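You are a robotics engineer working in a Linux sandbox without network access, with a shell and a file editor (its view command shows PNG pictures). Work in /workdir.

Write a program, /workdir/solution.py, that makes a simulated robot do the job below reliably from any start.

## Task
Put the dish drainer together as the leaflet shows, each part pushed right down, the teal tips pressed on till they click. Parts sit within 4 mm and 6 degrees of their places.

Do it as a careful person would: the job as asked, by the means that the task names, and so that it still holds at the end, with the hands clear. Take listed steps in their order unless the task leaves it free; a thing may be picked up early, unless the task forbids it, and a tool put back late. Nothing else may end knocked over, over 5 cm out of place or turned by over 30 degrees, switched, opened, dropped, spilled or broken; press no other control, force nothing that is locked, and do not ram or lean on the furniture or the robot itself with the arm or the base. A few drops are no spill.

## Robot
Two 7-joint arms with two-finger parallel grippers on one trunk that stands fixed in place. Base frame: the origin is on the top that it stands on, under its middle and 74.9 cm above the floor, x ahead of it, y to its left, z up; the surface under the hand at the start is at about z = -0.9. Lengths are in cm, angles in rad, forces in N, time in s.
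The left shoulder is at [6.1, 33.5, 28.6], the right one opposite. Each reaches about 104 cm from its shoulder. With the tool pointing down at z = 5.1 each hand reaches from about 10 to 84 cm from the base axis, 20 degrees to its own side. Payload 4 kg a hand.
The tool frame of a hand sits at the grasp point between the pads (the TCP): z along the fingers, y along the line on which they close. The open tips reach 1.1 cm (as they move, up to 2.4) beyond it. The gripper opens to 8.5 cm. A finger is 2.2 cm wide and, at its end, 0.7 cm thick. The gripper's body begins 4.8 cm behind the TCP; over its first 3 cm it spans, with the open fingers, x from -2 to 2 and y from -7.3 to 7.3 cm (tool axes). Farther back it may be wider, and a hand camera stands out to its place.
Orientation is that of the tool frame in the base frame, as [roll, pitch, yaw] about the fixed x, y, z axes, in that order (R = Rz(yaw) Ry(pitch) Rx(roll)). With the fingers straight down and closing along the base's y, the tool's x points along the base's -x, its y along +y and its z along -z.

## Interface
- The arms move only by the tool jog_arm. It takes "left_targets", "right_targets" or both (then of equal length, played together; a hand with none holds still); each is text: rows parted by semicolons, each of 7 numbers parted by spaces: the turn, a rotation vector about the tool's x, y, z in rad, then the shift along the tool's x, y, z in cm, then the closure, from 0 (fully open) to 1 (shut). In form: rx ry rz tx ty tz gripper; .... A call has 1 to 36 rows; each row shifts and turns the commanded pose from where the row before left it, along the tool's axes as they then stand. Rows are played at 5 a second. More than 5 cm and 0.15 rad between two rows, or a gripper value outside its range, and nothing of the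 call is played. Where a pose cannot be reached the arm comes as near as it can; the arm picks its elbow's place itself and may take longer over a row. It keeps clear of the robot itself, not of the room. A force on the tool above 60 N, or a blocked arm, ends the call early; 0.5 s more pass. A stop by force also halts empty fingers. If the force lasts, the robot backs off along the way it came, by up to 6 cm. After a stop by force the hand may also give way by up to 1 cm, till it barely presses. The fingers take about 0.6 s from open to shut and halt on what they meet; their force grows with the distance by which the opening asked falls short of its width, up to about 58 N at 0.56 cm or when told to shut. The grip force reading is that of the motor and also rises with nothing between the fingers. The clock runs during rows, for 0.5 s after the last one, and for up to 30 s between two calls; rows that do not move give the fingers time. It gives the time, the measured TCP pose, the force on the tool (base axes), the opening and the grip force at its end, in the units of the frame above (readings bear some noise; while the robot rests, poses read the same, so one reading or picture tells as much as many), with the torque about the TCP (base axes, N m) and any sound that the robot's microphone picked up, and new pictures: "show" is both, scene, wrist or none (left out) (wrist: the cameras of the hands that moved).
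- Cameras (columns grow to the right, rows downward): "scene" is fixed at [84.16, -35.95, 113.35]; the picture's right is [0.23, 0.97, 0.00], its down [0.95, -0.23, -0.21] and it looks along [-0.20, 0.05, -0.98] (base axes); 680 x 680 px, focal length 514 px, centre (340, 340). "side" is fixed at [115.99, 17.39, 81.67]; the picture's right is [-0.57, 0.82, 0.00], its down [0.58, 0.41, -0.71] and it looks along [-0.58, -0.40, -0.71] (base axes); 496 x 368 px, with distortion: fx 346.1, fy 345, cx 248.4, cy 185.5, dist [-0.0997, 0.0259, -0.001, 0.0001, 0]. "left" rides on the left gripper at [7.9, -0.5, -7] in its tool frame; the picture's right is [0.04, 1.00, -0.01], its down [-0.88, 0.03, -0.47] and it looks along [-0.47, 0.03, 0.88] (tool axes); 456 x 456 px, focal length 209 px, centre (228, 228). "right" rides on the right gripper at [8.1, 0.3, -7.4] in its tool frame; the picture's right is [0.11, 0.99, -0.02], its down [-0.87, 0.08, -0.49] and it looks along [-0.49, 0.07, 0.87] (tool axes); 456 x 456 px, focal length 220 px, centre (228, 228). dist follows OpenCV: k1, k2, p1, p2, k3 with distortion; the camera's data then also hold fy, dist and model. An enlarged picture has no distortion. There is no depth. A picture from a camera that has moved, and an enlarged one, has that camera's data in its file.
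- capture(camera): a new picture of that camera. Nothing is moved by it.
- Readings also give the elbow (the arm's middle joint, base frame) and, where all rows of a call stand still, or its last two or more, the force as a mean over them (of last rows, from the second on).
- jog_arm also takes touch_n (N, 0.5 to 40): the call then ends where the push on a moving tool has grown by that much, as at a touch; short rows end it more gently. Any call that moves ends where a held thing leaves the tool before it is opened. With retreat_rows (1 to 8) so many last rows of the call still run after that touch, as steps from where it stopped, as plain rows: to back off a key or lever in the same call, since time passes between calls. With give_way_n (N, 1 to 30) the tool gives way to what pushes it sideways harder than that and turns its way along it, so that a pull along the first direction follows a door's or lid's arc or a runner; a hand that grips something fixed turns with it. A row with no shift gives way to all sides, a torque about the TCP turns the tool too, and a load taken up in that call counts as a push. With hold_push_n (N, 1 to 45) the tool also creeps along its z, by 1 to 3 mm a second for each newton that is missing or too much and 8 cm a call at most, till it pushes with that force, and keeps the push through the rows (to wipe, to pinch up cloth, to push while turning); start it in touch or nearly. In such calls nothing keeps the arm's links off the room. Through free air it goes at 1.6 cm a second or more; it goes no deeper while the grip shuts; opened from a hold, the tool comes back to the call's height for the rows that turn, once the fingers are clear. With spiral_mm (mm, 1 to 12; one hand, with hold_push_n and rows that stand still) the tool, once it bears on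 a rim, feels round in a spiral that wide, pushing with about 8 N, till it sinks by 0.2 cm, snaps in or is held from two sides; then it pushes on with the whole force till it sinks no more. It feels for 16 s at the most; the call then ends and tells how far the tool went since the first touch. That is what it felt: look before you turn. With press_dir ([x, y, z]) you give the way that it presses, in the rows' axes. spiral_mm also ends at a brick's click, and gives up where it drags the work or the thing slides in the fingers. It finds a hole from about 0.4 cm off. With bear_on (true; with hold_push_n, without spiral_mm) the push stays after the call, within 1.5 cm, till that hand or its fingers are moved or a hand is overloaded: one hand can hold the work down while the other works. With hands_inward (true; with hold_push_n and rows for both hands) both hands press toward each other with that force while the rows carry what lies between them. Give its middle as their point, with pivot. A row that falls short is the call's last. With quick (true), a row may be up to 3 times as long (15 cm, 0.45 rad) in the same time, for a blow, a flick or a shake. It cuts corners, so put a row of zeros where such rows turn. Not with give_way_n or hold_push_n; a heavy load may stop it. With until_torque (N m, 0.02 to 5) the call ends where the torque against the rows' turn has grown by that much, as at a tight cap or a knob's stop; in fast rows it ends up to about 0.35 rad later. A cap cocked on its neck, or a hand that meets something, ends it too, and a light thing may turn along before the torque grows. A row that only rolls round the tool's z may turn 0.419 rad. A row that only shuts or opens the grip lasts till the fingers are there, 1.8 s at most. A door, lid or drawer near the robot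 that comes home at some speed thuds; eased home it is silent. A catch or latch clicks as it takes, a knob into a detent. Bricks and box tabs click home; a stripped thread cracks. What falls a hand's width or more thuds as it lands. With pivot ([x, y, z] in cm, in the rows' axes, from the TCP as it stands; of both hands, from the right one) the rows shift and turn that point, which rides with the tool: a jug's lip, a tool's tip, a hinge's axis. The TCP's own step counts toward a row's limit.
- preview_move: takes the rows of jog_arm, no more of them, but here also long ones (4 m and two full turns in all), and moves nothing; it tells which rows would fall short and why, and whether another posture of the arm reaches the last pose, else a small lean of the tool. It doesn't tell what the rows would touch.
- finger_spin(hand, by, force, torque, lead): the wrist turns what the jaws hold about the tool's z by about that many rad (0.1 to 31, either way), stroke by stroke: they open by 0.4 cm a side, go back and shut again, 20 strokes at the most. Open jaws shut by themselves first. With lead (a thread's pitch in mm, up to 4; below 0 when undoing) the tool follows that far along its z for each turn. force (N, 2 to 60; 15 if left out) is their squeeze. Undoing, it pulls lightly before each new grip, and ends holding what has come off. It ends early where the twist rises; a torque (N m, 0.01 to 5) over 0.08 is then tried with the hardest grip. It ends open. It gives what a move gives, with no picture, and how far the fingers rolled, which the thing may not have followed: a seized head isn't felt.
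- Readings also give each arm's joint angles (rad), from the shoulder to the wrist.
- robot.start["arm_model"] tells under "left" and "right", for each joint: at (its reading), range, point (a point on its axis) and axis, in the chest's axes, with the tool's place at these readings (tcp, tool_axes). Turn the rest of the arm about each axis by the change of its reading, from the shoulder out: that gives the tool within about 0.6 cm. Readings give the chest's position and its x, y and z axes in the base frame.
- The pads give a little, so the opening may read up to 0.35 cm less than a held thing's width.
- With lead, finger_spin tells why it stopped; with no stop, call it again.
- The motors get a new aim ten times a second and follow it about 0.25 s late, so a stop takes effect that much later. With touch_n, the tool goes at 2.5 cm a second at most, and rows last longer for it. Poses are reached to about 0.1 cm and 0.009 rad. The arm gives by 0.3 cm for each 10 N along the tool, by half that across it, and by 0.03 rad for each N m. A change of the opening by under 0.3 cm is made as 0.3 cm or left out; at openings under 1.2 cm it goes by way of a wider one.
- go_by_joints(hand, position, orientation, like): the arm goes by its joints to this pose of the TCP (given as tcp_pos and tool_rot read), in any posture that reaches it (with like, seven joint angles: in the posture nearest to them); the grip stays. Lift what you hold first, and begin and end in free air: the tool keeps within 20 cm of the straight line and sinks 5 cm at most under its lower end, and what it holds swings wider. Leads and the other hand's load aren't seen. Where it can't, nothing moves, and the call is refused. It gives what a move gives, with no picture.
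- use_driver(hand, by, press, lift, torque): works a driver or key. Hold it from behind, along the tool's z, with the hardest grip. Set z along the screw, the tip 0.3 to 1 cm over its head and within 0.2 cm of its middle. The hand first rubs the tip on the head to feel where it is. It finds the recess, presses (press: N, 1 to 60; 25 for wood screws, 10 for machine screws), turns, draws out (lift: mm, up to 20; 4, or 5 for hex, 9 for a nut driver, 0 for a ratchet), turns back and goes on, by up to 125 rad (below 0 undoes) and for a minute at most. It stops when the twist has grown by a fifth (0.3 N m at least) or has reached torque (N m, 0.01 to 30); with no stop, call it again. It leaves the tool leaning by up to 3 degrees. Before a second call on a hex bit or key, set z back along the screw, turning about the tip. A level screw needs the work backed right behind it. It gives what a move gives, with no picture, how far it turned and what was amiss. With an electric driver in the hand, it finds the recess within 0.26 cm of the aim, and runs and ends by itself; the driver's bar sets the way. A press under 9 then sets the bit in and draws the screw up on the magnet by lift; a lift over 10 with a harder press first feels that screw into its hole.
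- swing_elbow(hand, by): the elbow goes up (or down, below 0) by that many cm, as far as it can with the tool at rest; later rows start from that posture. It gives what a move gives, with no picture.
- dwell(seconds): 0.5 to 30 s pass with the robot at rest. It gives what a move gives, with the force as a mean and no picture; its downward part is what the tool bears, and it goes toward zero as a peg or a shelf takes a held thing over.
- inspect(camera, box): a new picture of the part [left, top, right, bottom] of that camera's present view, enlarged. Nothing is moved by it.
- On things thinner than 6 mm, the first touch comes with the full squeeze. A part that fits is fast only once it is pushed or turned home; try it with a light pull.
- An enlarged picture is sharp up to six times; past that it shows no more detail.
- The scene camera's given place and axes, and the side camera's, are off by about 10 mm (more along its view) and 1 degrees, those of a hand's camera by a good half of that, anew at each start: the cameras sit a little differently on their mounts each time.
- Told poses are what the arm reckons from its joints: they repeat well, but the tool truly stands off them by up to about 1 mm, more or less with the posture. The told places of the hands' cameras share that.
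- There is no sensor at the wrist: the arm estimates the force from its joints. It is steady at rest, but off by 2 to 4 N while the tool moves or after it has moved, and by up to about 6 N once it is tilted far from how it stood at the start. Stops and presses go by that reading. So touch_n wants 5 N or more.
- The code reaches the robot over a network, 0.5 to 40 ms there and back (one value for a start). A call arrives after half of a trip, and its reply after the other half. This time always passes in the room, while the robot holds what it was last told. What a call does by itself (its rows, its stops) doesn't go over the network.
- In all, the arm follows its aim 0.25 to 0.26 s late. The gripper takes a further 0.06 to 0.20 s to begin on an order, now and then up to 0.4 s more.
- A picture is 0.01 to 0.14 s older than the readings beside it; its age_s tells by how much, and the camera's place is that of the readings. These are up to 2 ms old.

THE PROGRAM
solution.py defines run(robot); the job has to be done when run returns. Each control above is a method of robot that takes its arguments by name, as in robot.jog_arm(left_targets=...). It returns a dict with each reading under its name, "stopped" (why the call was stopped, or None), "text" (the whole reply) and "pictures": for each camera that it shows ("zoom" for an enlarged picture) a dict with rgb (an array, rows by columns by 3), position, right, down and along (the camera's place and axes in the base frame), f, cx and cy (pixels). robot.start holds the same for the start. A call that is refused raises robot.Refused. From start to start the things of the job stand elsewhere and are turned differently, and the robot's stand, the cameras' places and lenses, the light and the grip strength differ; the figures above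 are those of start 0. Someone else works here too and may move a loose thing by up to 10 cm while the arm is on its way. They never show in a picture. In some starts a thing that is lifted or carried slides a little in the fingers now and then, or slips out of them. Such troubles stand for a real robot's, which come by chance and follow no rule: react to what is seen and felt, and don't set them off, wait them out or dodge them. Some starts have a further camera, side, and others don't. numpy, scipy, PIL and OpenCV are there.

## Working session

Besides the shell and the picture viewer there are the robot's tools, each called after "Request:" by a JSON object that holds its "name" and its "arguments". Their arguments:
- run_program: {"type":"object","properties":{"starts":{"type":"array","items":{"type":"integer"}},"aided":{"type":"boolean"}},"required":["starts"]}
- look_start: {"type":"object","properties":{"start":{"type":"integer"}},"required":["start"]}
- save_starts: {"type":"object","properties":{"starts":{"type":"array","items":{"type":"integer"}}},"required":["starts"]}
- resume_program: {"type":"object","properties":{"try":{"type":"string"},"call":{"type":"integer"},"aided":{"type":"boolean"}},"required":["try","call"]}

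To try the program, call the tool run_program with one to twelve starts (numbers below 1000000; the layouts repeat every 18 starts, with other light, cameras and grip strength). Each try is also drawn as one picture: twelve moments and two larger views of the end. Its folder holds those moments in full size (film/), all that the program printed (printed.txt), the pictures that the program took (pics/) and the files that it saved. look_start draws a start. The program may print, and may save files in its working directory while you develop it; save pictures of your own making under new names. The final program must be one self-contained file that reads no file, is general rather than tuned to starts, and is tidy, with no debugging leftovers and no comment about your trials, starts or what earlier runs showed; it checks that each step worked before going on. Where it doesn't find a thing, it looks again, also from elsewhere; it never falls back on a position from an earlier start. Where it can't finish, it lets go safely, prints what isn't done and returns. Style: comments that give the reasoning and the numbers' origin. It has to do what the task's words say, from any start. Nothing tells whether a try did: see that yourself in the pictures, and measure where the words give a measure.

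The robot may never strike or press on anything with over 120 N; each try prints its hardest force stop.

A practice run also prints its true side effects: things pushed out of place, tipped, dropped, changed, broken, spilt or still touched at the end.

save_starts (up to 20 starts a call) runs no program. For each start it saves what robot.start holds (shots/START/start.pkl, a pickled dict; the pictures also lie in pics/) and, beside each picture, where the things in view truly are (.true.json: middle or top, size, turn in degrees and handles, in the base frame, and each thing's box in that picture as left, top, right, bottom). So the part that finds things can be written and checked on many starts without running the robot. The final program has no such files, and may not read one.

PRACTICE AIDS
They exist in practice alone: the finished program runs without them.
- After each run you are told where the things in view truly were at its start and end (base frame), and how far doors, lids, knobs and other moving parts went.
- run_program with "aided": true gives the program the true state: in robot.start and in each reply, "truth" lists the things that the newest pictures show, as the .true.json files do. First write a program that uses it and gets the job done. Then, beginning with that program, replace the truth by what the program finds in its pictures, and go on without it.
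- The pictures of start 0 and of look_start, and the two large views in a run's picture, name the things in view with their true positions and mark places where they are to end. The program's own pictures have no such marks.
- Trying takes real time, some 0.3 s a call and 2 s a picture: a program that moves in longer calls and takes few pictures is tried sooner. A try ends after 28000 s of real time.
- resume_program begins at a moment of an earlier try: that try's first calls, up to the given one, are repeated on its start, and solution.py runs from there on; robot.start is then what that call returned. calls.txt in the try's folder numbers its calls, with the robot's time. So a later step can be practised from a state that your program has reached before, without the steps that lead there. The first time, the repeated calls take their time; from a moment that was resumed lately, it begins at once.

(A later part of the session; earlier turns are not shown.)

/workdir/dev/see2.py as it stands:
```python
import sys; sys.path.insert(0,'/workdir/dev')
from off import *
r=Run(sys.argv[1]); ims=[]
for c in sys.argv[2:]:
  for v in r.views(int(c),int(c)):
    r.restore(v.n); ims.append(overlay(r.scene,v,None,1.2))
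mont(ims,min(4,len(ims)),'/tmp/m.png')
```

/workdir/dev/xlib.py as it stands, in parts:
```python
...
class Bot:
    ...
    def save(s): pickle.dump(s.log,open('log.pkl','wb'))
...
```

Request:
{"name": "run_program", "arguments": {"starts": [117,129,130,131,132,133,134,135,136,137]}}

```text
start 117: the program ran to its end; ended at 1754 s after 1143 calls; force stops 0; side effects: none; picture: runs/070_start117/film.png
truly, at the start (base frame, cm): drainer base middle [48.1, 2.8, 1.2], turned 89.0 degrees; tall black hoop middle [55.2, -17.8, 5.3], turned -128.0 degrees; tall black hoop middle [42.3, -24.3, 5.3], turned -61.0 degrees; tall black hoop middle [55.4, -25.1, 5.3], turned 72.0 degrees; low teal hoop middle [44.7, -32.0, 3.6], turned 74.0 degrees; low teal hoop middle [44.4, -19.5, 3.6], turned 116.0 degrees; low teal hoop middle [53.7, -29.7, 3.6], turned -88.0 degrees; black peg middle [59.9, 26.9, 4.7], turned -36.0 degrees; black peg middle [55.9, 27.4, 4.7], turned -116.0 degrees; black peg middle [52.5, 24.9, 4.7], turned -117.0 degrees; black peg middle [44.1, 28.9, 4.7], turned -12.0 degrees; cutlery holder middle [50.4, 37.7, 4.3], turned -103.0 degrees; black divider middle [61.8, 37.8, 5.3], turned 84.0 degrees; teal tip middle [60.4, 31.6, 1.0], turned 140.0 degrees; teal tip middle [55.7, 30.5, 1.0], turned -53.0 degrees; teal tip middle [53.0, 29.3, 1.0], turned 44.0 degrees
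truly, at the end (base frame, cm): drainer base middle [48.1, 2.8, 1.2], turned 89.0 degrees; tall black hoop middle [44.8, -9.6, 6.2], turned -91.0 degrees; tall black hoop middle [44.9, -4.2, 6.2], turned -91.0 degrees; tall black hoop middle [44.9, -6.9, 6.2], turned 89.0 degrees; low teal hoop middle [45.2, 4.0, 4.5], turned 89.0 degrees; low teal hoop middle [45.0, -1.5, 4.5], turned 88.0 degrees; low teal hoop middle [45.1, 1.3, 4.5], turned -91.0 degrees; black peg middle [54.7, 7.1, 5.6], turned -68.0 degrees; black peg middle [54.6, 1.6, 5.6], turned -146.0 degrees; black peg middle [54.3, -9.2, 5.6], turned -150.0 degrees; black peg middle [54.4, -3.7, 5.6], turned -44.0 degrees; cutlery holder middle [45.4, 12.8, 5.2], turned -91.0 degrees; black divider middle [45.4, 12.8, 6.6], turned -92.0 degrees; teal tip middle [54.7, 7.1, 10.3], turned -174.0 degrees; teal tip middle [54.3, -9.2, 10.3], turned -13.0 degrees; teal tip middle [54.6, 1.6, 10.3], turned 72.0 degrees
Trying anew, as the right arm stopped in row 10 (right hand): the held thing left the tool; the commanded pose is now the measured one.
Trying anew, as no low hoop was found that can be taken.
Trying anew, as no low hoop was found that can be taken.
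Trying anew, as no low hoop was found that can be taken.
Trying anew, as no low hoop was found that can be taken.
Trying anew, as no low hoop was found that can be taken.
Trying anew, as no low hoop was found that can be taken.
Trying anew, as no low hoop was found that can be taken.
Trying anew, as no low hoop was found that can be taken.
Trying anew, as no low hoop was found that can be taken.
Trying anew, as no low hoop was found that can be taken.
Trying anew, as the tall hoop is no longer where it was.
Trying anew, as the tip is no longer where it was.
The dish drainer is put together.

start 129: the program ran to its end; ended at 1240 s after 931 calls; force stops 0; side effects: none; picture: runs/070_start129/film.png
truly, at the start (base frame, cm): drainer base middle [56.9, 0.9, 1.4], turned 101.0 degrees; tall black hoop middle [65.4, -32.2, 5.4], turned -102.0 degrees; tall black hoop middle [73.8, -27.8, 5.4], turned 165.0 degrees; tall black hoop middle [59.7, -21.8, 5.4], turned 111.0 degrees; low teal hoop middle [71.6, -24.1, 3.7], turned 164.0 degrees; low teal hoop middle [64.0, -26.0, 3.7], turned -48.0 degrees; low teal hoop middle [68.3, -20.0, 3.7], turned -59.0 degrees; black peg middle [67.6, 29.2, 4.9], turned -153.0 degrees; black peg middle [60.0, 31.2, 4.9], turned -98.0 degrees; black peg middle [54.8, 27.4, 4.9], turned 107.0 degrees; black peg middle [50.4, 27.9, 4.9], turned 154.0 degrees; cutlery holder middle [53.7, 39.6, 4.4], turned 137.0 degrees; black divider middle [63.2, 42.3, 5.5], turned 103.0 degrees; teal tip middle [62.7, 33.8, 1.2], turned 30.0 degrees; teal tip middle [59.9, 35.0, 1.2], turned -79.0 degrees; teal tip middle [54.9, 33.1, 1.2], turned 75.0 degrees
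truly, at the end (base frame, cm): drainer base middle [56.6, 0.7, 1.4], turned 101.0 degrees; tall black hoop middle [55.5, -9.3, 6.3], turned -79.0 degrees; tall black hoop middle [56.0, -12.0, 6.3], turned 100.0 degrees; tall black hoop middle [55.0, -6.7, 6.3], turned 101.0 degrees; low teal hoop middle [54.5, -4.0, 4.6], turned 101.0 degrees; low teal hoop middle [54.0, -1.4, 4.6], turned -79.0 degrees; low teal hoop middle [53.5, 1.2, 4.6], turned -80.0 degrees; black peg middle [64.0, -4.3, 5.7], turned 172.0 degrees; black peg middle [64.9, -9.5, 5.7], turned -132.0 degrees; black peg middle [63.0, 0.9, 5.7], turned 73.0 degrees; black peg middle [62.0, 6.1, 5.7], turned 135.0 degrees; cutlery holder middle [52.0, 9.7, 5.3], turned 101.0 degrees; black divider middle [52.0, 9.7, 6.7], turned 100.0 degrees; teal tip middle [64.9, -9.5, 10.3], turned 71.0 degrees; teal tip middle [63.0, 0.9, 10.3], turned -22.0 degrees; teal tip middle [64.0, -4.3, 10.3], turned 111.0 degrees
Trying anew, as the left arm stopped in row 4 (left hand): the held thing left the tool; the commanded pose is now the measured one.
Trying anew, as the left arm stopped in row 1 (left hand): the held thing left the tool; the commanded pose is now the measured one.
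The dish drainer is put together.

start 130: the program ran to its end; ended at 2142 s after 1236 calls; force stops 0; side effects: none; picture: runs/070_start130/film.png
truly, at the start (base frame, cm): drainer base middle [60.7, -4.0, 1.1], turned 100.0 degrees; tall black hoop middle [69.9, -44.1, 5.5], turned -58.0 degrees; tall black hoop middle [75.5, -35.0, 5.5], turned -74.0 degrees; tall black hoop middle [63.1, -33.1, 5.5], turned 139.0 degrees; low teal hoop middle [78.8, -39.3, 3.6], turned 137.0 degrees; low teal hoop middle [65.3, -38.1, 3.6], turned -11.0 degrees; low teal hoop middle [71.9, -26.5, 3.6], turned 159.0 degrees; black peg middle [69.5, 20.2, 4.9], turned -50.0 degrees; black peg middle [65.1, 21.0, 4.9], turned -43.0 degrees; black peg middle [58.9, 19.0, 4.9], turned 123.0 degrees; black peg middle [54.2, 16.8, 4.9], turned -31.0 degrees; cutlery holder middle [54.1, 29.1, 4.4], turned 16.0 degrees; black divider middle [67.6, 33.3, 5.5], turned 105.0 degrees; teal tip middle [70.3, 24.9, 0.9], turned -41.0 degrees; teal tip middle [63.5, 25.0, 0.9], turned -139.0 degrees; teal tip middle [58.0, 21.8, 0.9], turned -155.0 degrees
truly, at the end (base frame, cm): drainer base middle [60.5, -4.1, 1.1], turned 100.0 degrees; tall black hoop middle [58.7, -12.0, 6.4], turned -80.0 degrees; tall black hoop middle [59.7, -17.6, 6.4], turned 100.0 degrees; tall black hoop middle [59.3, -14.8, 6.5], turned -80.0 degrees; low teal hoop middle [58.2, -9.1, 4.6], turned 100.0 degrees; low teal hoop middle [57.7, -6.2, 4.6], turned -80.0 degrees; low teal hoop middle [57.2, -3.4, 4.6], turned 100.0 degrees; black peg middle [66.4, 1.7, 5.8], turned -56.0 degrees; black peg middle [67.4, -3.9, 5.8], turned -63.0 degrees; black peg middle [68.4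, -9.5, 5.8], turned 103.0 degrees; black peg middle [69.3, -15.1, 5.8], turned -66.0 degrees; cutlery holder middle [55.7, 5.7, 5.3], turned 100.0 degrees; black divider middle [55.7, 5.7, 6.9], turned 99.0 degrees; teal tip middle [70.3, 24.9, 0.9], turned -41.0 degrees; teal tip middle [68.2, 1.5, 1.8], turned 173.0 degrees; teal tip middle [68.4, -9.5, 10.8], turned 111.0 degrees
Trying anew, as the right arm stopped in row 5 (right hand): the held thing left the tool; the commanded pose is now the measured one.
Trying anew, as the tall hoop is no longer where it was.
Trying anew, as the left arm stopped in row 9 (left hand): the held thing left the tool; the commanded pose is now the measured one.
Trying anew, as no tip was found that can be taken.
Trying anew, as no tip was found that can be taken.
Trying anew, as no tip was found that can be taken.
Trying anew, as no tip was found that can be taken.
Trying anew, as no tip was found that can be taken.
Trying anew, as no tip was found that can be taken.
Trying anew, as no tip was found that can be taken.
Trying anew, as no tip was found that can be taken.
Trying anew, as no tip was found that can be taken.
Trying anew, as no tip was found that can be taken.
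Trying anew, as no tip was found that can be taken.
Giving up, as a tip could not be fitted.
Not fitted: 2 x tip

start 131: the program ran to its end; ended at 960 s after 742 calls; force stops 0; side effects: none; picture: runs/070_start131/film.png
truly, at the start (base frame, cm): drainer base middle [46.0, -3.8, 0.7], turned 94.0 degrees; tall black hoop middle [46.9, -35.3, 4.9], turned 56.0 degrees; tall black hoop middle [54.9, -43.0, 4.9], turned -133.0 degrees; tall black hoop middle [58.2, -31.1, 4.9], turned 30.0 degrees; low teal hoop middle [55.5, -40.2, 3.1], turned -128.0 degrees; low teal hoop middle [43.3, -39.4, 3.1], turned 57.0 degrees; low teal hoop middle [46.7, -27.3, 3.1], turned -104.0 degrees; black peg middle [62.9, 19.1, 4.3], turned 67.0 degrees; black peg middle [57.5, 17.5, 4.3], turned -89.0 degrees; black peg middle [52.2, 18.1, 4.3], turned 49.0 degrees; black peg middle [48.3, 16.9, 4.3], turned -173.0 degrees; cutlery holder middle [53.5, 32.3, 3.9], turned -94.0 degrees; black divider middle [63.8, 30.5, 4.9], turned 88.0 degrees; teal tip middle [62.9, 23.2, 0.6], turned -172.0 degrees; teal tip middle [59.2, 21.5, 0.6], turned 156.0 degrees; teal tip middle [54.9, 21.7, 0.6], turned 61.0 degrees
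truly, at the end (base frame, cm): drainer base middle [46.0, -3.8, 0.7], turned 94.0 degrees; tall black hoop middle [43.6, -11.1, 5.8], turned 94.0 degrees; tall black hoop middle [43.8, -13.8, 5.8], turned -86.0 degrees; tall black hoop middle [44.1, -16.6, 5.8], turned 94.0 degrees; low teal hoop middle [43.4, -8.3, 4.0], turned -85.0 degrees; low teal hoop middle [43.2, -5.6, 4.0], turned 95.0 degrees; low teal hoop middle [43.0, -2.8, 4.0], turned -85.0 degrees; black peg middle [53.5, -15.1, 5.2], turned 40.0 degrees; black peg middle [53.1, -9.7, 5.2], turned -114.0 degrees; black peg middle [52.6, -4.2, 5.2], turned 25.0 degrees; black peg middle [52.2, 1.2, 5.2], turned 160.0 degrees; cutlery holder middle [42.2, 5.9, 4.8], turned -86.0 degrees; black divider middle [42.2, 5.9, 6.2], turned 94.0 degrees; teal tip middle [53.5, -15.1, 9.9], turned -109.0 degrees; teal tip middle [52.6, -4.1, 9.8], turned 160.0 degrees; teal tip middle [52.2, 1.2, 9.9], turned 170.0 degrees
The dish drainer is put together.

start 132: the program ran to its end; ended at 952 s after 741 calls; force stops 0; side effects: none; picture: runs/070_start132/film.png
truly, at the start (base frame, cm): drainer base middle [48.2, -2.1, 1.4], turned -23.0 degrees; tall black hoop middle [40.1, -40.8, 5.4], turned -153.0 degrees; tall black hoop middle [49.4, -42.8, 5.4], turned -29.0 degrees; tall black hoop middle [47.1, -50.3, 5.4], turned -120.0 degrees; low teal hoop middle [43.7, -35.7, 3.7], turned 61.0 degrees; low teal hoop middle [38.0, -45.6, 3.7], turned -146.0 degrees; low teal hoop middle [53.8, -37.5, 3.7], turned 46.0 degrees; black peg middle [60.5, 10.5, 4.9], turned -144.0 degrees; black peg middle [53.6, 13.4, 4.9], turned -84.0 degrees; black peg middle [50.3, 15.9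, 4.9], turned 10.0 degrees; black peg middle [49.8, 19.0, 4.9], turned 171.0 degrees; cutlery holder middle [57.2, 25.9, 4.4], turned 158.0 degrees; black divider middle [66.5, 21.1, 5.5], turned 57.0 degrees; teal tip middle [63.6, 15.8, 1.2], turned -155.0 degrees; teal tip middle [58.4, 18.5, 1.2], turned -27.0 degrees; teal tip middle [55.4, 18.3, 1.2], turned 42.0 degrees
truly, at the end (base frame, cm): drainer base middle [47.9, -2.2, 1.4], turned -23.0 degrees; tall black hoop middle [40.2, 4.3, 6.3], turned -23.0 degrees; tall black hoop middle [37.8, 5.4, 6.3], turned -23.0 degrees; tall black hoop middle [42.7, 3.3, 6.3], turned -23.0 degrees; low teal hoop middle [50.2, 0.0, 4.6], turned 156.0 degrees; low teal hoop middle [47.7, 1.1, 4.6], turned -23.0 degrees; low teal hoop middle [45.2, 2.2, 4.6], turned 156.0 degrees; black peg middle [34.8, -3.4, 5.7], turned -138.0 degrees; black peg middle [39.6, -5.5, 5.7], turned -123.0 degrees; black peg middle [44.5, -7.7, 5.8], turned 17.0 degrees; black peg middle [49.4, -9.7, 5.8], turned 148.0 degrees; cutlery holder middle [57.9, -3.4, 5.3], turned -23.0 degrees; black divider middle [57.9, -3.4, 6.7], turned -24.0 degrees; teal tip middle [49.4, -9.7, 10.3], turned -118.0 degrees; teal tip middle [44.5, -7.7, 10.3], turned 38.0 degrees; teal tip middle [39.5, -5.5, 10.3], turned 108.0 degrees
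The dish drainer is put together.

start 133: the program ran to its end; ended at 1004 s after 761 calls; force stops 0; side effects: none; picture: runs/070_start133/film.png
truly, at the start (base frame, cm): drainer base middle [40.5, -18.1, 0.9], turned 79.0 degrees; tall black hoop middle [40.9, -60.6, 4.8], turned -33.0 degrees; tall black hoop middle [43.4, -55.1, 4.8], turned -95.0 degrees; tall black hoop middle [41.7, -50.2, 4.8], turned -126.0 degrees; low teal hoop middle [50.7, -60.7, 3.2], turned 76.0 degrees; low teal hoop middle [51.9, -54.8, 3.2], turned 19.0 degrees; low teal hoop middle [51.9, -49.0, 3.2], turned -148.0 degrees; black peg middle [62.4, -1.3, 4.3], turned 36.0 degrees; black peg middle [57.8, -0.2, 4.3], turned -62.0 degrees; black peg middle [54.6, 1.9, 4.3], turned -96.0 degrees; black peg middle [48.6, 2.0, 4.3], turned 177.0 degrees; cutlery holder middle [55.2, 11.5, 3.9], turned 48.0 degrees; black divider middle [64.7, 10.3, 4.9], turned 77.0 degrees; teal tip middle [61.8, 4.1, 0.7], turned -122.0 degrees; teal tip middle [57.3, 2.7, 0.7], turned 143.0 degrees; teal tip middle [53.2, 6.4, 0.7], turned -106.0 degrees
truly, at the end (base frame, cm): drainer base middle [40.2, -18.3, 0.9], turned 78.0 degrees; tall black hoop middle [35.6, -27.0, 5.7], turned 78.0 degrees; tall black hoop middle [35.0, -29.6, 5.7], turned -102.0 degrees; tall black hoop middle [36.1, -24.4, 5.7], turned -102.0 degrees; low teal hoop middle [37.7, -16.6, 4.0], turned 78.0 degrees; low teal hoop middle [36.6, -21.8, 4.0], turned 78.0 degrees; low teal hoop middle [37.2, -19.2, 4.0], turned -101.0 degrees; black peg middle [45.1, -25.6, 5.2], turned 10.0 degrees; black peg middle [44.0, -30.7, 5.2], turned -74.0 degrees; black peg middle [46.2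, -20.5, 5.2], turned -122.0 degrees; black peg middle [47.2, -15.4, 5.2], turned 151.0 degrees; cutlery holder middle [39.3, -8.5, 4.7], turned 78.0 degrees; black divider middle [39.3, -8.5, 6.1], turned 78.0 degrees; teal tip middle [46.2, -20.5, 9.6], turned -71.0 degrees; teal tip middle [47.3, -15.4, 9.6], turned -123.0 degrees; teal tip middle [44.0, -30.7, 9.6], turned 168.0 degrees
The dish drainer is put together.

start 134: the simulator could not run this start; take another

start 135: the program ran to its end; ended at 1128 s after 860 calls; force stops 0; side effects: none; picture: runs/070_start135/film.png
truly, at the start (base frame, cm): drainer base middle [48.1, 2.8, 1.2], turned 89.0 degrees; tall black hoop middle [55.2, -17.8, 5.3], turned -128.0 degrees; tall black hoop middle [42.3, -24.3, 5.3], turned -61.0 degrees; tall black hoop middle [55.4, -25.1, 5.3], turned 72.0 degrees; low teal hoop middle [44.7, -32.0, 3.6], turned 74.0 degrees; low teal hoop middle [44.4, -19.5, 3.6], turned 116.0 degrees; low teal hoop middle [53.7, -29.7, 3.6], turned -88.0 degrees; black peg middle [59.9, 26.9, 4.7], turned -36.0 degrees; black peg middle [55.9, 27.4, 4.7], turned -116.0 degrees; black peg middle [52.5, 24.9, 4.7], turned -117.0 degrees; black peg middle [44.1, 28.9, 4.7], turned -12.0 degrees; cutlery holder middle [50.4, 37.7, 4.3], turned -103.0 degrees; black divider middle [61.8, 37.8, 5.3], turned 84.0 degrees; teal tip middle [60.4, 31.6, 1.0], turned 140.0 degrees; teal tip middle [55.7, 30.5, 1.0], turned -53.0 degrees; teal tip middle [53.0, 29.3, 1.0], turned 44.0 degrees
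truly, at the end (base frame, cm): drainer base middle [48.1, 2.8, 1.2], turned 89.0 degrees; tall black hoop middle [44.8, -9.7, 6.2], turned -91.0 degrees; tall black hoop middle [45.0, -4.2, 6.2], turned -91.0 degrees; tall black hoop middle [44.9, -7.0, 6.2], turned 89.0 degrees; low teal hoop middle [45.2, 4.1, 4.5], turned 89.0 degrees; low teal hoop middle [45.0, -1.5, 4.5], turned 88.0 degrees; low teal hoop middle [45.1, 1.3, 4.5], turned -92.0 degrees; black peg middle [54.5, 1.6, 5.6], turned -68.0 degrees; black peg middle [54.7, 7.1, 5.6], turned -147.0 degrees; black peg middle [54.3, -9.2, 5.6], turned -148.0 degrees; black peg middle [54.4, -3.8, 5.6], turned -43.0 degrees; cutlery holder middle [45.3, 12.7, 5.2], turned -91.0 degrees; black divider middle [45.3, 12.7, 6.6], turned -92.0 degrees; teal tip middle [54.5, 1.6, 10.3], turned 168.0 degrees; teal tip middle [54.4, -3.8, 10.3], turned -9.0 degrees; teal tip middle [54.7, 7.1, 10.2], turned 72.0 degrees
The dish drainer is put together.

start 136: the program ran to its end; ended at 1023 s after 767 calls; force stops 0; side effects: none; picture: runs/070_start136/film.png
truly, at the start (base frame, cm): drainer base middle [49.2, -2.9, 1.2], turned 88.0 degrees; tall black hoop middle [53.6, -42.0, 5.5], turned -97.0 degrees; tall black hoop middle [65.6, -37.7, 5.5], turned -123.0 degrees; tall black hoop middle [53.6, -34.6, 5.5], turned -66.0 degrees; low teal hoop middle [63.1, -31.2, 3.7], turned 92.0 degrees; low teal hoop middle [61.8, -27.2, 3.7], turned 102.0 degrees; low teal hoop middle [52.7, -28.4, 3.7], turned -59.0 degrees; black peg middle [68.1, 21.8, 5.0], turned 20.0 degrees; black peg middle [59.4, 21.5, 5.0], turned 163.0 degrees; black peg middle [56.5, 20.4, 5.0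], turned -88.0 degrees; black peg middle [51.3, 20.7, 5.0], turned 129.0 degrees; cutlery holder middle [56.3, 32.9, 4.5], turned 114.0 degrees; black divider middle [67.3, 32.8, 5.6], turned 87.0 degrees; teal tip middle [67.0, 27.6, 1.0], turned 149.0 degrees; teal tip middle [62.8, 24.6, 1.0], turned 19.0 degrees; teal tip middle [55.8, 26.0, 1.0], turned 82.0 degrees
truly, at the end (base frame, cm): drainer base middle [49.1, -2.9, 1.2], turned 89.0 degrees; tall black hoop middle [45.8, -10.3, 6.5], turned -91.0 degrees; tall black hoop middle [45.7, -16.1, 6.5], turned -91.0 degrees; tall black hoop middle [45.8, -13.2, 6.5], turned -91.0 degrees; low teal hoop middle [45.9, -7.4, 4.7], turned 89.0 degrees; low teal hoop middle [46.1, -1.6, 4.7], turned 88.0 degrees; low teal hoop middle [46.0, -4.5, 4.7], turned -91.0 degrees; black peg middle [56.1, 1.6, 5.9], turned 5.0 degrees; black peg middle [55.8, -9.8, 5.9], turned 117.0 degrees; black peg middle [55.9, -4.1, 5.9], turned -104.0 degrees; black peg middle [55.6, -15.5, 5.9], turned 98.0 degrees; cutlery holder middle [46.3, 7.6, 5.4], turned 89.0 degrees; black divider middle [46.3, 7.6, 6.9], turned -91.0 degrees; teal tip middle [55.9, -4.1, 10.8], turned -108.0 degrees; teal tip middle [55.5, -15.5, 10.8], turned 92.0 degrees; teal tip middle [55.8, -9.8, 10.8], turned 140.0 degrees
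The dish drainer is put together.

start 137: the program ran to its end; ended at 1283 s after 921 calls; force stops 0; side effects: none; picture: runs/070_start137/film.png
truly, at the start (base frame, cm): drainer base middle [56.1, -5.5, 1.1], turned 111.0 degrees; tall black hoop middle [67.7, -40.3, 5.4], turned -58.0 degrees; tall black hoop middle [79.2, -32.5, 5.4], turned -15.0 degrees; tall black hoop middle [66.4, -26.9, 5.4], turned -88.0 degrees; low teal hoop middle [79.6, -38.0, 3.6], turned 130.0 degrees; low teal hoop middle [66.1, -31.3, 3.6], turned 79.0 degrees; low teal hoop middle [76.1, -24.3, 3.6], turned -97.0 degrees; black peg middle [68.3, 19.7, 4.8], turned 53.0 degrees; black peg middle [62.8, 23.2, 4.8], turned -65.0 degrees; black peg middle [57.1, 21.1, 4.8], turned -143.0 degrees; black peg middle [53.5, 20.1, 4.8], turned -135.0 degrees; cutlery holder middle [56.2, 33.7, 4.4], turned -101.0 degrees; black divider middle [65.5, 34.4, 5.5], turned 104.0 degrees; teal tip middle [68.3, 27.5, 0.9], turned -4.0 degrees; teal tip middle [61.2, 26.2, 0.9], turned -118.0 degrees; teal tip middle [57.9, 24.9, 0.9], turned -55.0 degrees
truly, at the end (base frame, cm): drainer base middle [56.1, -5.5, 1.1], turned 111.0 degrees; tall black hoop middle [56.9, -16.3, 6.3], turned -68.0 degrees; tall black hoop middle [58.0, -19.0, 6.3], turned -68.0 degrees; tall black hoop middle [55.9, -13.6, 6.3], turned -68.0 degrees; low teal hoop middle [54.8, -10.9, 4.5], turned 111.0 degrees; low teal hoop middle [53.8, -8.2, 4.5], turned 112.0 degrees; low teal hoop middle [52.7, -5.5, 4.5], turned -69.0 degrees; black peg middle [62.8, -4.0, 5.8], turned 31.0 degrees; black peg middle [60.7, 1.3, 5.8], turned -73.0 degrees; black peg middle [64.9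, -9.3, 5.8], turned -168.0 degrees; black peg middle [67.0, -14.6, 5.8], turned -160.0 degrees; cutlery holder middle [49.4, 3.1, 5.3], turned -69.0 degrees; black divider middle [49.4, 3.1, 6.8], turned 111.0 degrees; teal tip middle [64.8, -9.3, 10.6], turned -1.0 degrees; teal tip middle [62.8, -4.0, 10.6], turned -66.0 degrees; teal tip middle [60.7, 1.3, 10.6], turned -6.0 degrees
Trying anew, as the tip is no longer where it was.
The dish drainer is put together.
```

```bash
cd /workdir; cp /tmp/final_068.py solution.py; cd runs; awk '/DROPPED/{f=1} f' 070_start117/dev.txt | grep -v "confirm\|SWING\|swung\|jog_arm" | cut -c1-165 | head -75
```

```text
 275.8 #205   DROPPED at [46.93 -1.46 20.52]
 294.2 #231 SEARCH [45.241, -1.402] 119 20
 294.2 #231    guesses low hoop [0.89 0.54 0.4  0.4  0.31 0.3  0.3  0.3  0.3  0.29]
 294.2 #231    fallen low hoop 0.98 628 [46.167  0.729  5.074] up [ 0.175 -0.109  0.979] overlap 0.00 gap 0.07
 294.2 #231   FOUND low hoop 0.98 628 [46.864  0.772  1.759] up [ 0.175 -0.109  0.979]
 294.2 #231    fallen low hoop 0.57 642 [45.071  0.137  4.813] up [-0.156  0.056  0.986] overlap 0.28 gap -0.14
 294.2 #231    fallen low hoop 0.42 646 [45.97   1.033  4.515] up [ 0.125 -0.059 -0.99 ] overlap 0.48 gap -0.11
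 294.2 #231    fallen low hoop 0.38 663 [45.889  0.909  6.335] up [-0.022 -0.042 -0.999] overlap 0.36 gap 1.91
 294.2 #231    fallen low hoop 0.27 575 [40.808  1.731  4.382] up [-0. -0.  1.] overlap 0.32 gap -0.00
 294.2 #231    fallen low hoop 0.22 591 [41.429  2.064  4.382] up [0. 0. 1.] overlap 0.32 gap 0.00
 294.2 #231    fallen low hoop 0.18 607 [42.338  2.337  4.382] up [-0. -0.  1.] overlap 0.44 gap -0.00
 294.2 #231    fallen low hoop 0.23 724 [45.421 -4.704  4.33 ] up [ 0.105 -0.148 -0.983] overlap 0.32 gap -0.22
 294.2 #231    fallen low hoop 0.23 739 [46.176 -3.522  4.382] up [-0. -0. -1.] overlap 0.36 gap -0.00
 294.2 #231    fallen low hoop 0.21 714 [45.384 -4.68   4.581] up [ 0.078 -0.123 -0.989] overlap 0.32 gap 0.08
 294.2 #231   missing {}
 294.2 #231   RELAY 0
 330.1 #234   RELAY 1
 343.0 #237   REMOVAL low hoop
 343.0 #237 TROUBLE no low hoop was found that can be taken
 380.4 #263 SEARCH [46.864, 0.772] 141 20
 380.4 #263   missing {}
 380.4 #263   RELAY 0
 391.7 #265   RELAY 1
 406.2 #268   REMOVAL low hoop
 406.2 #268 TROUBLE no low hoop was found that can be taken
 443.3 #294 SEARCH [46.959, 0.683] 163 20
 443.3 #294   missing {}
 443.3 #294   RELAY 0
 454.5 #296   RELAY 1
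 470.6 #300   REMOVAL low hoop
 470.6 #300 TROUBLE no low hoop was found that can be taken
 508.4 #326 SEARCH [46.958, 0.722] 185 20
 508.4 #326   missing {}
 508.4 #326   RELAY 0
 520.3 #328   RELAY 1
 534.9 #331   REMOVAL low hoop
 534.9 #331 TROUBLE no low hoop was found that can be taken
 572.8 #357 SEARCH [46.971, 0.704] 207 20
 572.8 #357   missing {}
 572.8 #357   RELAY 0
 584.7 #359   RELAY 1
 600.2 #363   REMOVAL low hoop
 600.2 #363 TROUBLE no low hoop was found that can be taken
 638.1 #389 SEARCH [46.969, 0.697] 229 20
 638.1 #389   missing {}
 638.1 #389   RELAY 0
 650.3 #391   RELAY 1
 664.6 #394   REMOVAL low hoop
 664.6 #394 TROUBLE no low hoop was found that can be taken
 700.0 #420 SEARCH [46.979, 0.698] 251 20
 700.0 #420   missing {}
 700.0 #420   RELAY 0
 710.5 #422   RELAY 1
 726.1 #426   REMOVAL low hoop
 726.1 #426 TROUBLE no low hoop was found that can be taken
 762.7 #452 SEARCH [46.945, 0.692] 273 20
 762.7 #452   missing {}
 762.7 #452   RELAY 0
 774.4 #454   RELAY 1
 788.6 #457   REMOVAL low hoop
 788.6 #457 TROUBLE no low hoop was found that can be taken
 828.1 #483 SEARCH [46.976, 0.694] 295 20
 828.1 #483   missing {}
 828.1 #483   RELAY 0
 840.4 #485   RELAY 1
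 856.7 #489   REMOVAL low hoop
 856.7 #489 TROUBLE no low hoop was found that can be taken
 895.2 #515 SEARCH [46.973, 0.675] 317 20
 895.2 #515   missing {}
 895.2 #515   RELAY 0
 906.7 #517   RELAY 1
 920.5 #520   REMOVAL low hoop
 920.5 #520 TROUBLE no low hoop was found that can be taken
 957.4 #546 SEARCH [46.968, 0.699] 339 20
 957.4 #546   missing {}
```

```bash
cd /workdir/runs; awk '/DROPPED/{n++} n>=2' 070_start130/dev.txt | grep -v "SWING\|swung\|jog_arm" | cut -c1-165 | head -36; echo; grep -h "SLID" 070*/dev.txt | cut -c1-120 | head -12
```

```text
1327.2 #883   DROPPED at [65.57  6.87 16.27]
1347.6 #909 SEARCH [65.642, 6.874] 403 20
1347.6 #909    guesses tip [0.97 0.96 0.89 0.86]
1347.6 #909    fallen tip 0.81 140 [68.198  1.496  1.92 ] up [ 0.  1. -0.] overlap 0.00 gap -0.01
1347.6 #909   FOUND tip 0.81 140 [68.075  0.574  1.92 ] up [ 0.  1. -0.]
1347.6 #909    fallen tip 0.51 63 [52.28   5.104  9.545] up [-0.     0.753 -0.658] overlap 0.00 gap 7.58
1347.6 #909    fallen tip 0.36 85 [58.195  4.331  1.978] up [-0.  0.  1.] overlap 0.33 gap -0.00
1347.6 #909    fallen tip 0.27 59 [51.857  3.824  6.486] up [ 0.     0.417 -0.909] overlap 0.33 gap 4.44
1347.6 #909   missing {}
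1347.6 #909   RELAY 0
1378.5 #911   RELAY 1
1396.4 #915   REMOVAL tip
1396.4 #915 TROUBLE no tip was found that can be taken
1436.2 #941 SEARCH [68.075, 0.574] 425 20
1436.2 #941   missing {}
1436.2 #941   RELAY 0
1443.7 #943   RELAY 1
1461.5 #947   REMOVAL tip
1461.5 #947 TROUBLE no tip was found that can be taken
1503.0 #973 SEARCH [68.127, 0.526] 447 20
1503.0 #973   missing {}
1503.0 #973   RELAY 0
1511.4 #975   RELAY 1
1531.0 #979   REMOVAL tip
1531.0 #979 TROUBLE no tip was found that can be taken
1575.1 #1005 SEARCH [68.119, 0.525] 469 20
1575.1 #1005   missing {}
1575.1 #1005   RELAY 0
1583.8 #1007   RELAY 1
1603.7 #1011   REMOVAL tip
1603.7 #1011 TROUBLE no tip was found that can be taken
1649.6 #1037 SEARCH [68.124, 0.554] 491 20
1649.6 #1037   missing {}
1649.6 #1037   RELAY 0
1657.9 #1039   RELAY 1
1676.7 #1043   REMOVAL tip

1042.1 #601   SLID (np.float64(0.55), 280) 31.000000000000014 133.0
1225.7 #709   SLID (np.float64(0.8306451612903226), 248) 97.40000000000002 118.5
 955.0 #619   SLID (np.float64(0.7958115183246073), 191) 69.05 78.5
 483.6 #352   SLID (np.float64(0.7359154929577465), 284) 84.2 92.0
 465.6 #357   SLID (np.float64(0.8419354838709677), 310) 124.5 136.0
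 503.8 #381   SLID (np.float64(0.9888268156424581), 179) 99.45 108.49999999999999
 507.3 #384   SLID (np.float64(0.9740932642487047), 193) 104.15 115.00000000000001
 478.0 #352   SLID (np.float64(0.814935064935065), 308) 115.4 121.99999999999999
```

```bash
cd /workdir/runs; awk '/#546 SEARCH/{f=1} f' 070_start117/dev.txt | grep -v "confirm\|SWING\|swung\|jog_arm\|fallen\|push" | cut -c1-165 | head -42; for r in 070*; do grep -A1 -H "SLID" $r/dev.txt 2>/dev/null| cut -c1-190; done | tail -14; cd ../dev; python3 see2.py 070_start130 908 909 903 898 2>&1 | tail -2; cp /tmp/m.png /tmp/m130.png; python3 see2.py 070_start117 231 230 225 220 2>&1 | tail -2; python3 -c "
from PIL import Image
a,b=Image.open('/tmp/m130.png'),Image.open('/tmp/m.png'); M=Image.new('RGB',(a.width,a.height+b.height)); M.paste(a,(0,0)); M.paste(b,(0,a.height)); M.save('/tmp/both.png')"
```

```text
 957.4 #546 SEARCH [46.968, 0.699] 339 20
 957.4 #546   missing {}
 957.4 #546 === PLAN 2 low hoop left cost 7.4 at [46.962  0.704  1.85 ] lean 0.11 0.16 open 1.8 [0.    0.    1.947]
 971.4 #548   lookout 1 [ 55.696 -26.321  32.   ]
 978.4 #551 pre-grasp 0.98 174 [0.004 0.01  0.   ] [-0.001 -0.001 -0.001]
 980.3 #554 pre-grasp 0.98 172 [-0.004 -0.007  0.   ] [-0.001 -0.    -0.   ]
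 984.5 #557 gripped 0.75 of 0.79 [2.1, -0.3, -0.4] [0.032 0.027 0.02 ]
 989.6 #564   sight 2 0.75 base 0.94/1292 low hoop 1.00/219 [-0.06 -0.01  0.02] [ 0.005  0.005 -0.   ]
 994.9 #567   sight 2 0.75 base 0.92/1133 low hoop 0.95/261 [ 0.05  0.03 -0.03] [-0.    -0.002  0.003]
1003.0 #570   touch -0.05 [-0.005 -0.069 -0.052] [1.9, -0.5, 0.5]
1009.0 #574   ease 0.0 [-0.005  0.031 -0.122] [2.4, 0.1, 5.8]
1014.5 #582   CHECK 0.96 0 [ 0.005  0.01  -0.027] tilt 0.004 low hoop base [48.245  2.728 -0.302]
1014.5 #582 === PLAN 3 tall hoop right cost 0.1 at [ 42.338 -24.275   0.122] lean 0.00 0.00 open 2.4 [0.    0.    0.747]
1024.0 #584   lookout 1 [44.888 15.451 32.   ]
1030.5 #587 pre-grasp 0.96 194 [ 0.159 -0.163 -0.   ] [-0.007 -0.003 -0.051]
1032.4 #591 pre-grasp 0.99 196 [ 0.004 -0.046 -0.   ] [-0.006 -0.001 -0.002]
1036.8 #594 gripped 0.75 of 0.79 [0.6, 1.7, 1.7] [ 0.012  0.017 -0.04 ]
1042.1 #601   SLID (np.float64(0.55), 280) 31.000000000000014 133.0
1042.1 #601   sight 2 0.75 base 0.94/805 tall hoop 0.92/313 [-0.02  0.01 -0.03] [ 0.276 -0.077  0.025]
1049.4 #605   sight 2 0.75 base 0.94/822 tall hoop 0.94/293 [ 0.01 -0.02 -0.02] [-0.002 -0.002 -0.002]
1058.0 #608   touch 0.01 [0.043 0.07  0.008] [-1.0, -0.1, 0.7]
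1065.5 #613   ease 0.0 [-0.057 -0.18  -0.682] [-0.7, 0.3, 4.9]
1071.0 #621   CHECK 0.97 0 [-0.047 -0.038 -0.034] tilt 0.004 tall hoop base [48.131  2.802 -0.376]
1071.0 #621 === PLAN 4 tall hoop right cost 0.1 at [ 55.469 -25.132   0.123] lean 0.00 0.00 open 2.4 [0.    0.    0.747]
1075.7 #623 pre-grasp 0.01 191 [ 0.001  0.009 -0.   ] [-0.     0.     0.004]
1075.7 #623 TROUBLE the tall hoop is no longer where it was
1094.3 #649 SEARCH [55.469, -25.132] 385 20
1094.3 #649   gone? hoop tray 0.19 5033 [ 49.104 -25.292  -0.362]
1094.3 #649   gone? tall hoop 0.18 1018 [ 55.263 -17.953   0.171]
1094.3 #649   gone? tall hoop 0.04 985 [ 55.471 -25.123   0.123]
1094.3 #649    tray hoop tray 0.68 5353 [ 45.331 -25.3  ] 1.71
1094.3 #649    tray hoop tray 0.41 4636 [ 44.473 -19.244] -1.43
1094.3 #649    guesses tall hoop [0.75 0.7  0.63 0.61 0.61 0.59 0.57 0.55 0.55 0.55]
1094.3 #649   FOUND tall hoop 0.91 1171 [ 53.213 -24.251   0.145] up [-0.053 -0.989  0.14 ]
1094.3 #649   FOUND tall hoop 0.87 1108 [ 53.889 -17.974   1.058] up [0.266 0.964 0.001]
1094.3 #649   missing {}
1094.3 #649 === PLAN 4 tall hoop right cost 5.4 at [ 53.213 -24.251   0.246] lean 0.49 0.94 open 2.4 [0.964 0.    2.311]
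1127.5 #650   lookout 1 [53.928  8.791 32.   ]
1135.7 #653 pre-grasp 0.94 339 [-0.035  0.087  0.006] [-0.001  0.001 -0.004]
1140.4 #656 pre-grasp 0.86 330 [-0.005  0.017  0.008] [-0.001  0.002 -0.001]
1146.0 #660 gripped 0.81 of 0.79 [-0.6, 0.4, 0.1] [0.182 0.154 0.237]
1155.3 #669   sight 2 0.81 base 0.87/752 tall hoop 0.96/347 [-0.08  0.01  0.23] [ 0.02  -0.024  0.007]
070_start117/dev.txt:1225.7 #709   SLID (np.float64(0.8306451612903226), 248) 97.40000000000002 118.5
070_start117/dev.txt-1225.7 #709   sight 2 0.84 base 0.89/1007 tall hoop 0.83/248 [-0.01 -0.01 -0.02] [-0.004  0.005 -0.001]
070_start130/dev.txt: 955.0 #619   SLID (np.float64(0.7958115183246073), 191) 69.05 78.5
070_start130/dev.txt- 955.0 #619   sight 2 0.41 holder 0.97/462 base 0.91/231 divider 0.86/204 [ 0.09  0.01 -0.03] [-0.013  0.006 -0.018]
070_start132/dev.txt: 483.6 #352   SLID (np.float64(0.7359154929577465), 284) 84.2 92.0
070_start132/dev.txt- 483.6 #352   sight 2 5.4 base 0.83/418 holder 0.74/284 [ 0.    0.02 -0.03] [0.004 0.001 0.003]
070_start133/dev.txt: 465.6 #357   SLID (np.float64(0.8419354838709677), 310) 124.5 136.0
070_start133/dev.txt- 465.6 #357   sight 2 5.27 base 0.84/479 holder 0.84/310 [-0.03  0.03  0.05] [-0.004  0.001  0.001]
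070_start135/dev.txt: 503.8 #381   SLID (np.float64(0.9888268156424581), 179) 99.45 108.49999999999999
070_start135/dev.txt- 503.8 #381   sight 2 0.4 holder 0.96/447 base 0.87/223 divider 0.99/179 [-0.06  0.03 -0.11] [-0.    -0.    -0.006]
070_start135/dev.txt: 507.3 #384   SLID (np.float64(0.9740932642487047), 193) 104.15 115.00000000000001
070_start135/dev.txt- 507.3 #384   sight 2 0.4 holder 0.98/484 base 0.87/229 divider 0.97/193 [0.03 0.01 0.03] [0.001 0.004 0.001]
070_start136/dev.txt: 478.0 #352   SLID (np.float64(0.814935064935065), 308) 115.4 121.99999999999999
070_start136/dev.txt- 478.0 #352   sight 2 5.8 base 0.83/423 holder 0.82/308 [ 0.01  0.   -0.05] [-0.003  0.     0.   ]
```

View /tmp/both.png

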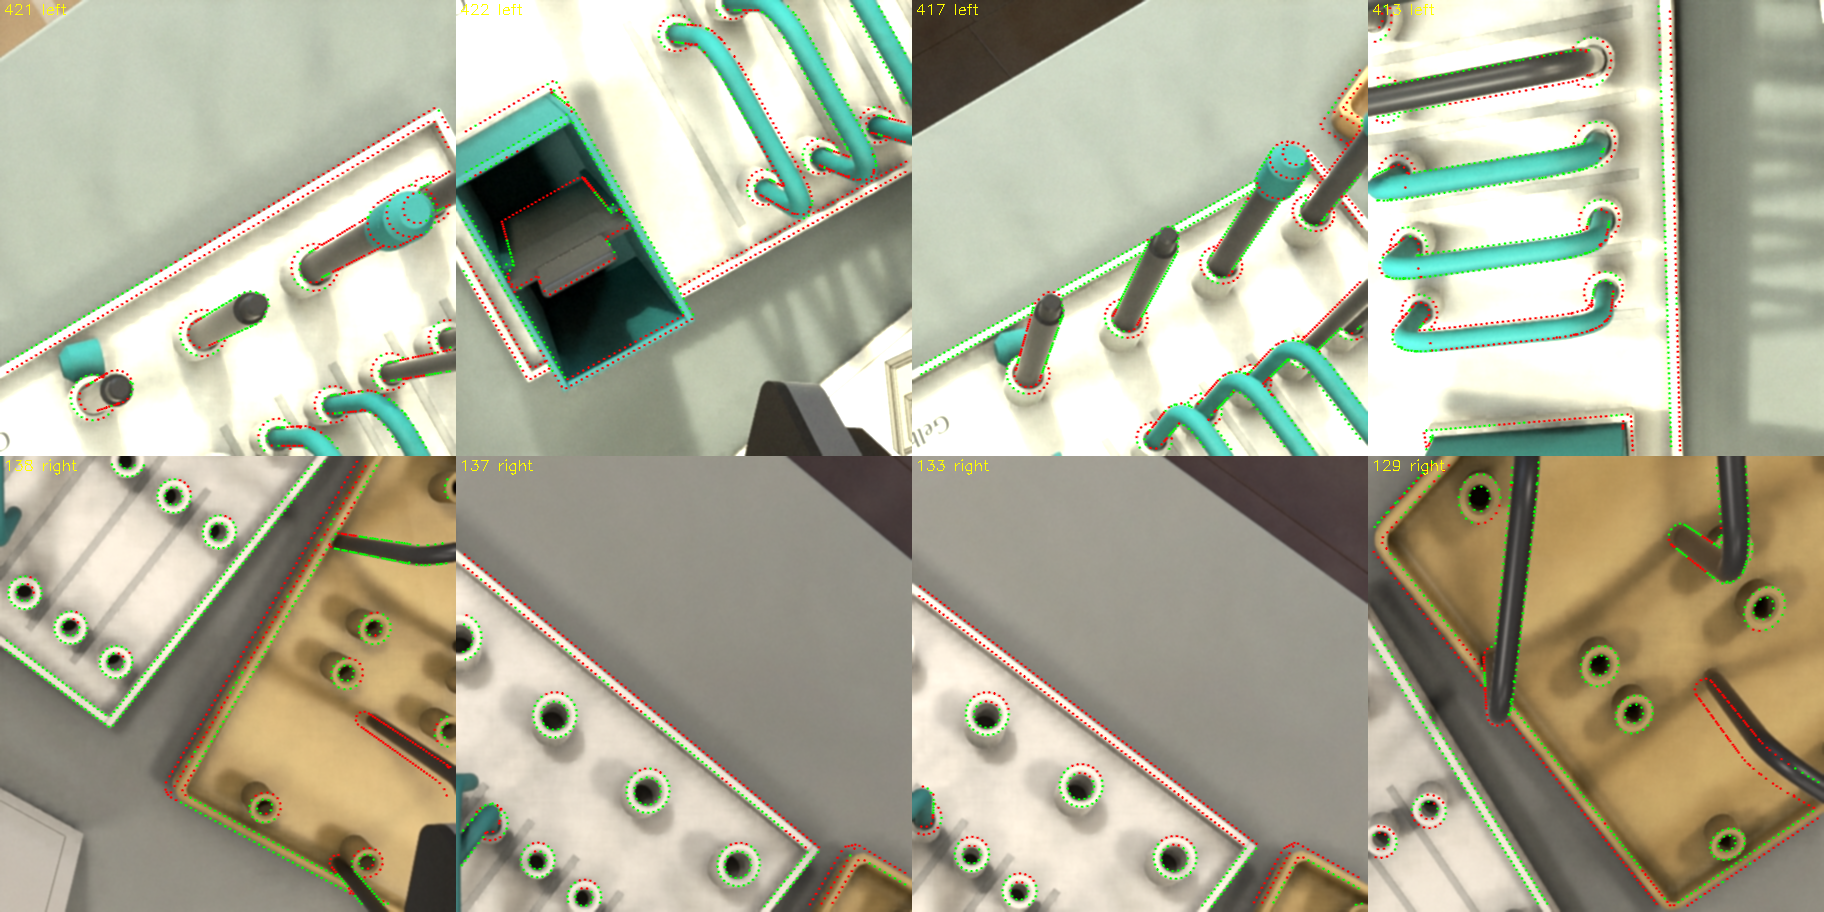

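Request:
{"name": "save_starts", "arguments": {"starts": [130]}}

```text
shots/130: start.pkl, pics/000_scene.true.json, pics/000_right.true.json, pics/000_left.true.json, pics/000_side.true.json
```

```bash
cd /workdir/dev; cmp ../solution.py /tmp/final_068.py && echo clean; ls *.py | tr '\n' ' '; grep -l "Planner\|Job(" *.py | tr '\n' ' '; echo; f=$(grep -l "Job(" t*.py | sort -V | tail -1); echo $f; cat $f | head -40
```

```text
clean
a.py calls.py common.py crop.py crop2.py dims.py dims2.py drift.py drift2.py ed.py endviews.py found.py hooks.py lat.py lat2.py lint.py meas.py mont.py off.py resume.py see.py see2.py strokes.py sum.py t1.py t10.py t11.py t12.py t13.py t14.py t15.py t16.py t17.py t18.py t19.py t2.py t20.py t21.py t22.py t23.py t24.py t25.py t26.py t27.py t28.py t29.py t3.py t30.py t31.py t32.py t33.py t34.py t4.py t5.py t6.py t7.py t8.py t9.py t_ik.py tips.py tips2.py touch.py tr.py x1.py x2.py x3.py x4.py x5.py x6.py xlib.py resume.py t14.py t4.py 
```

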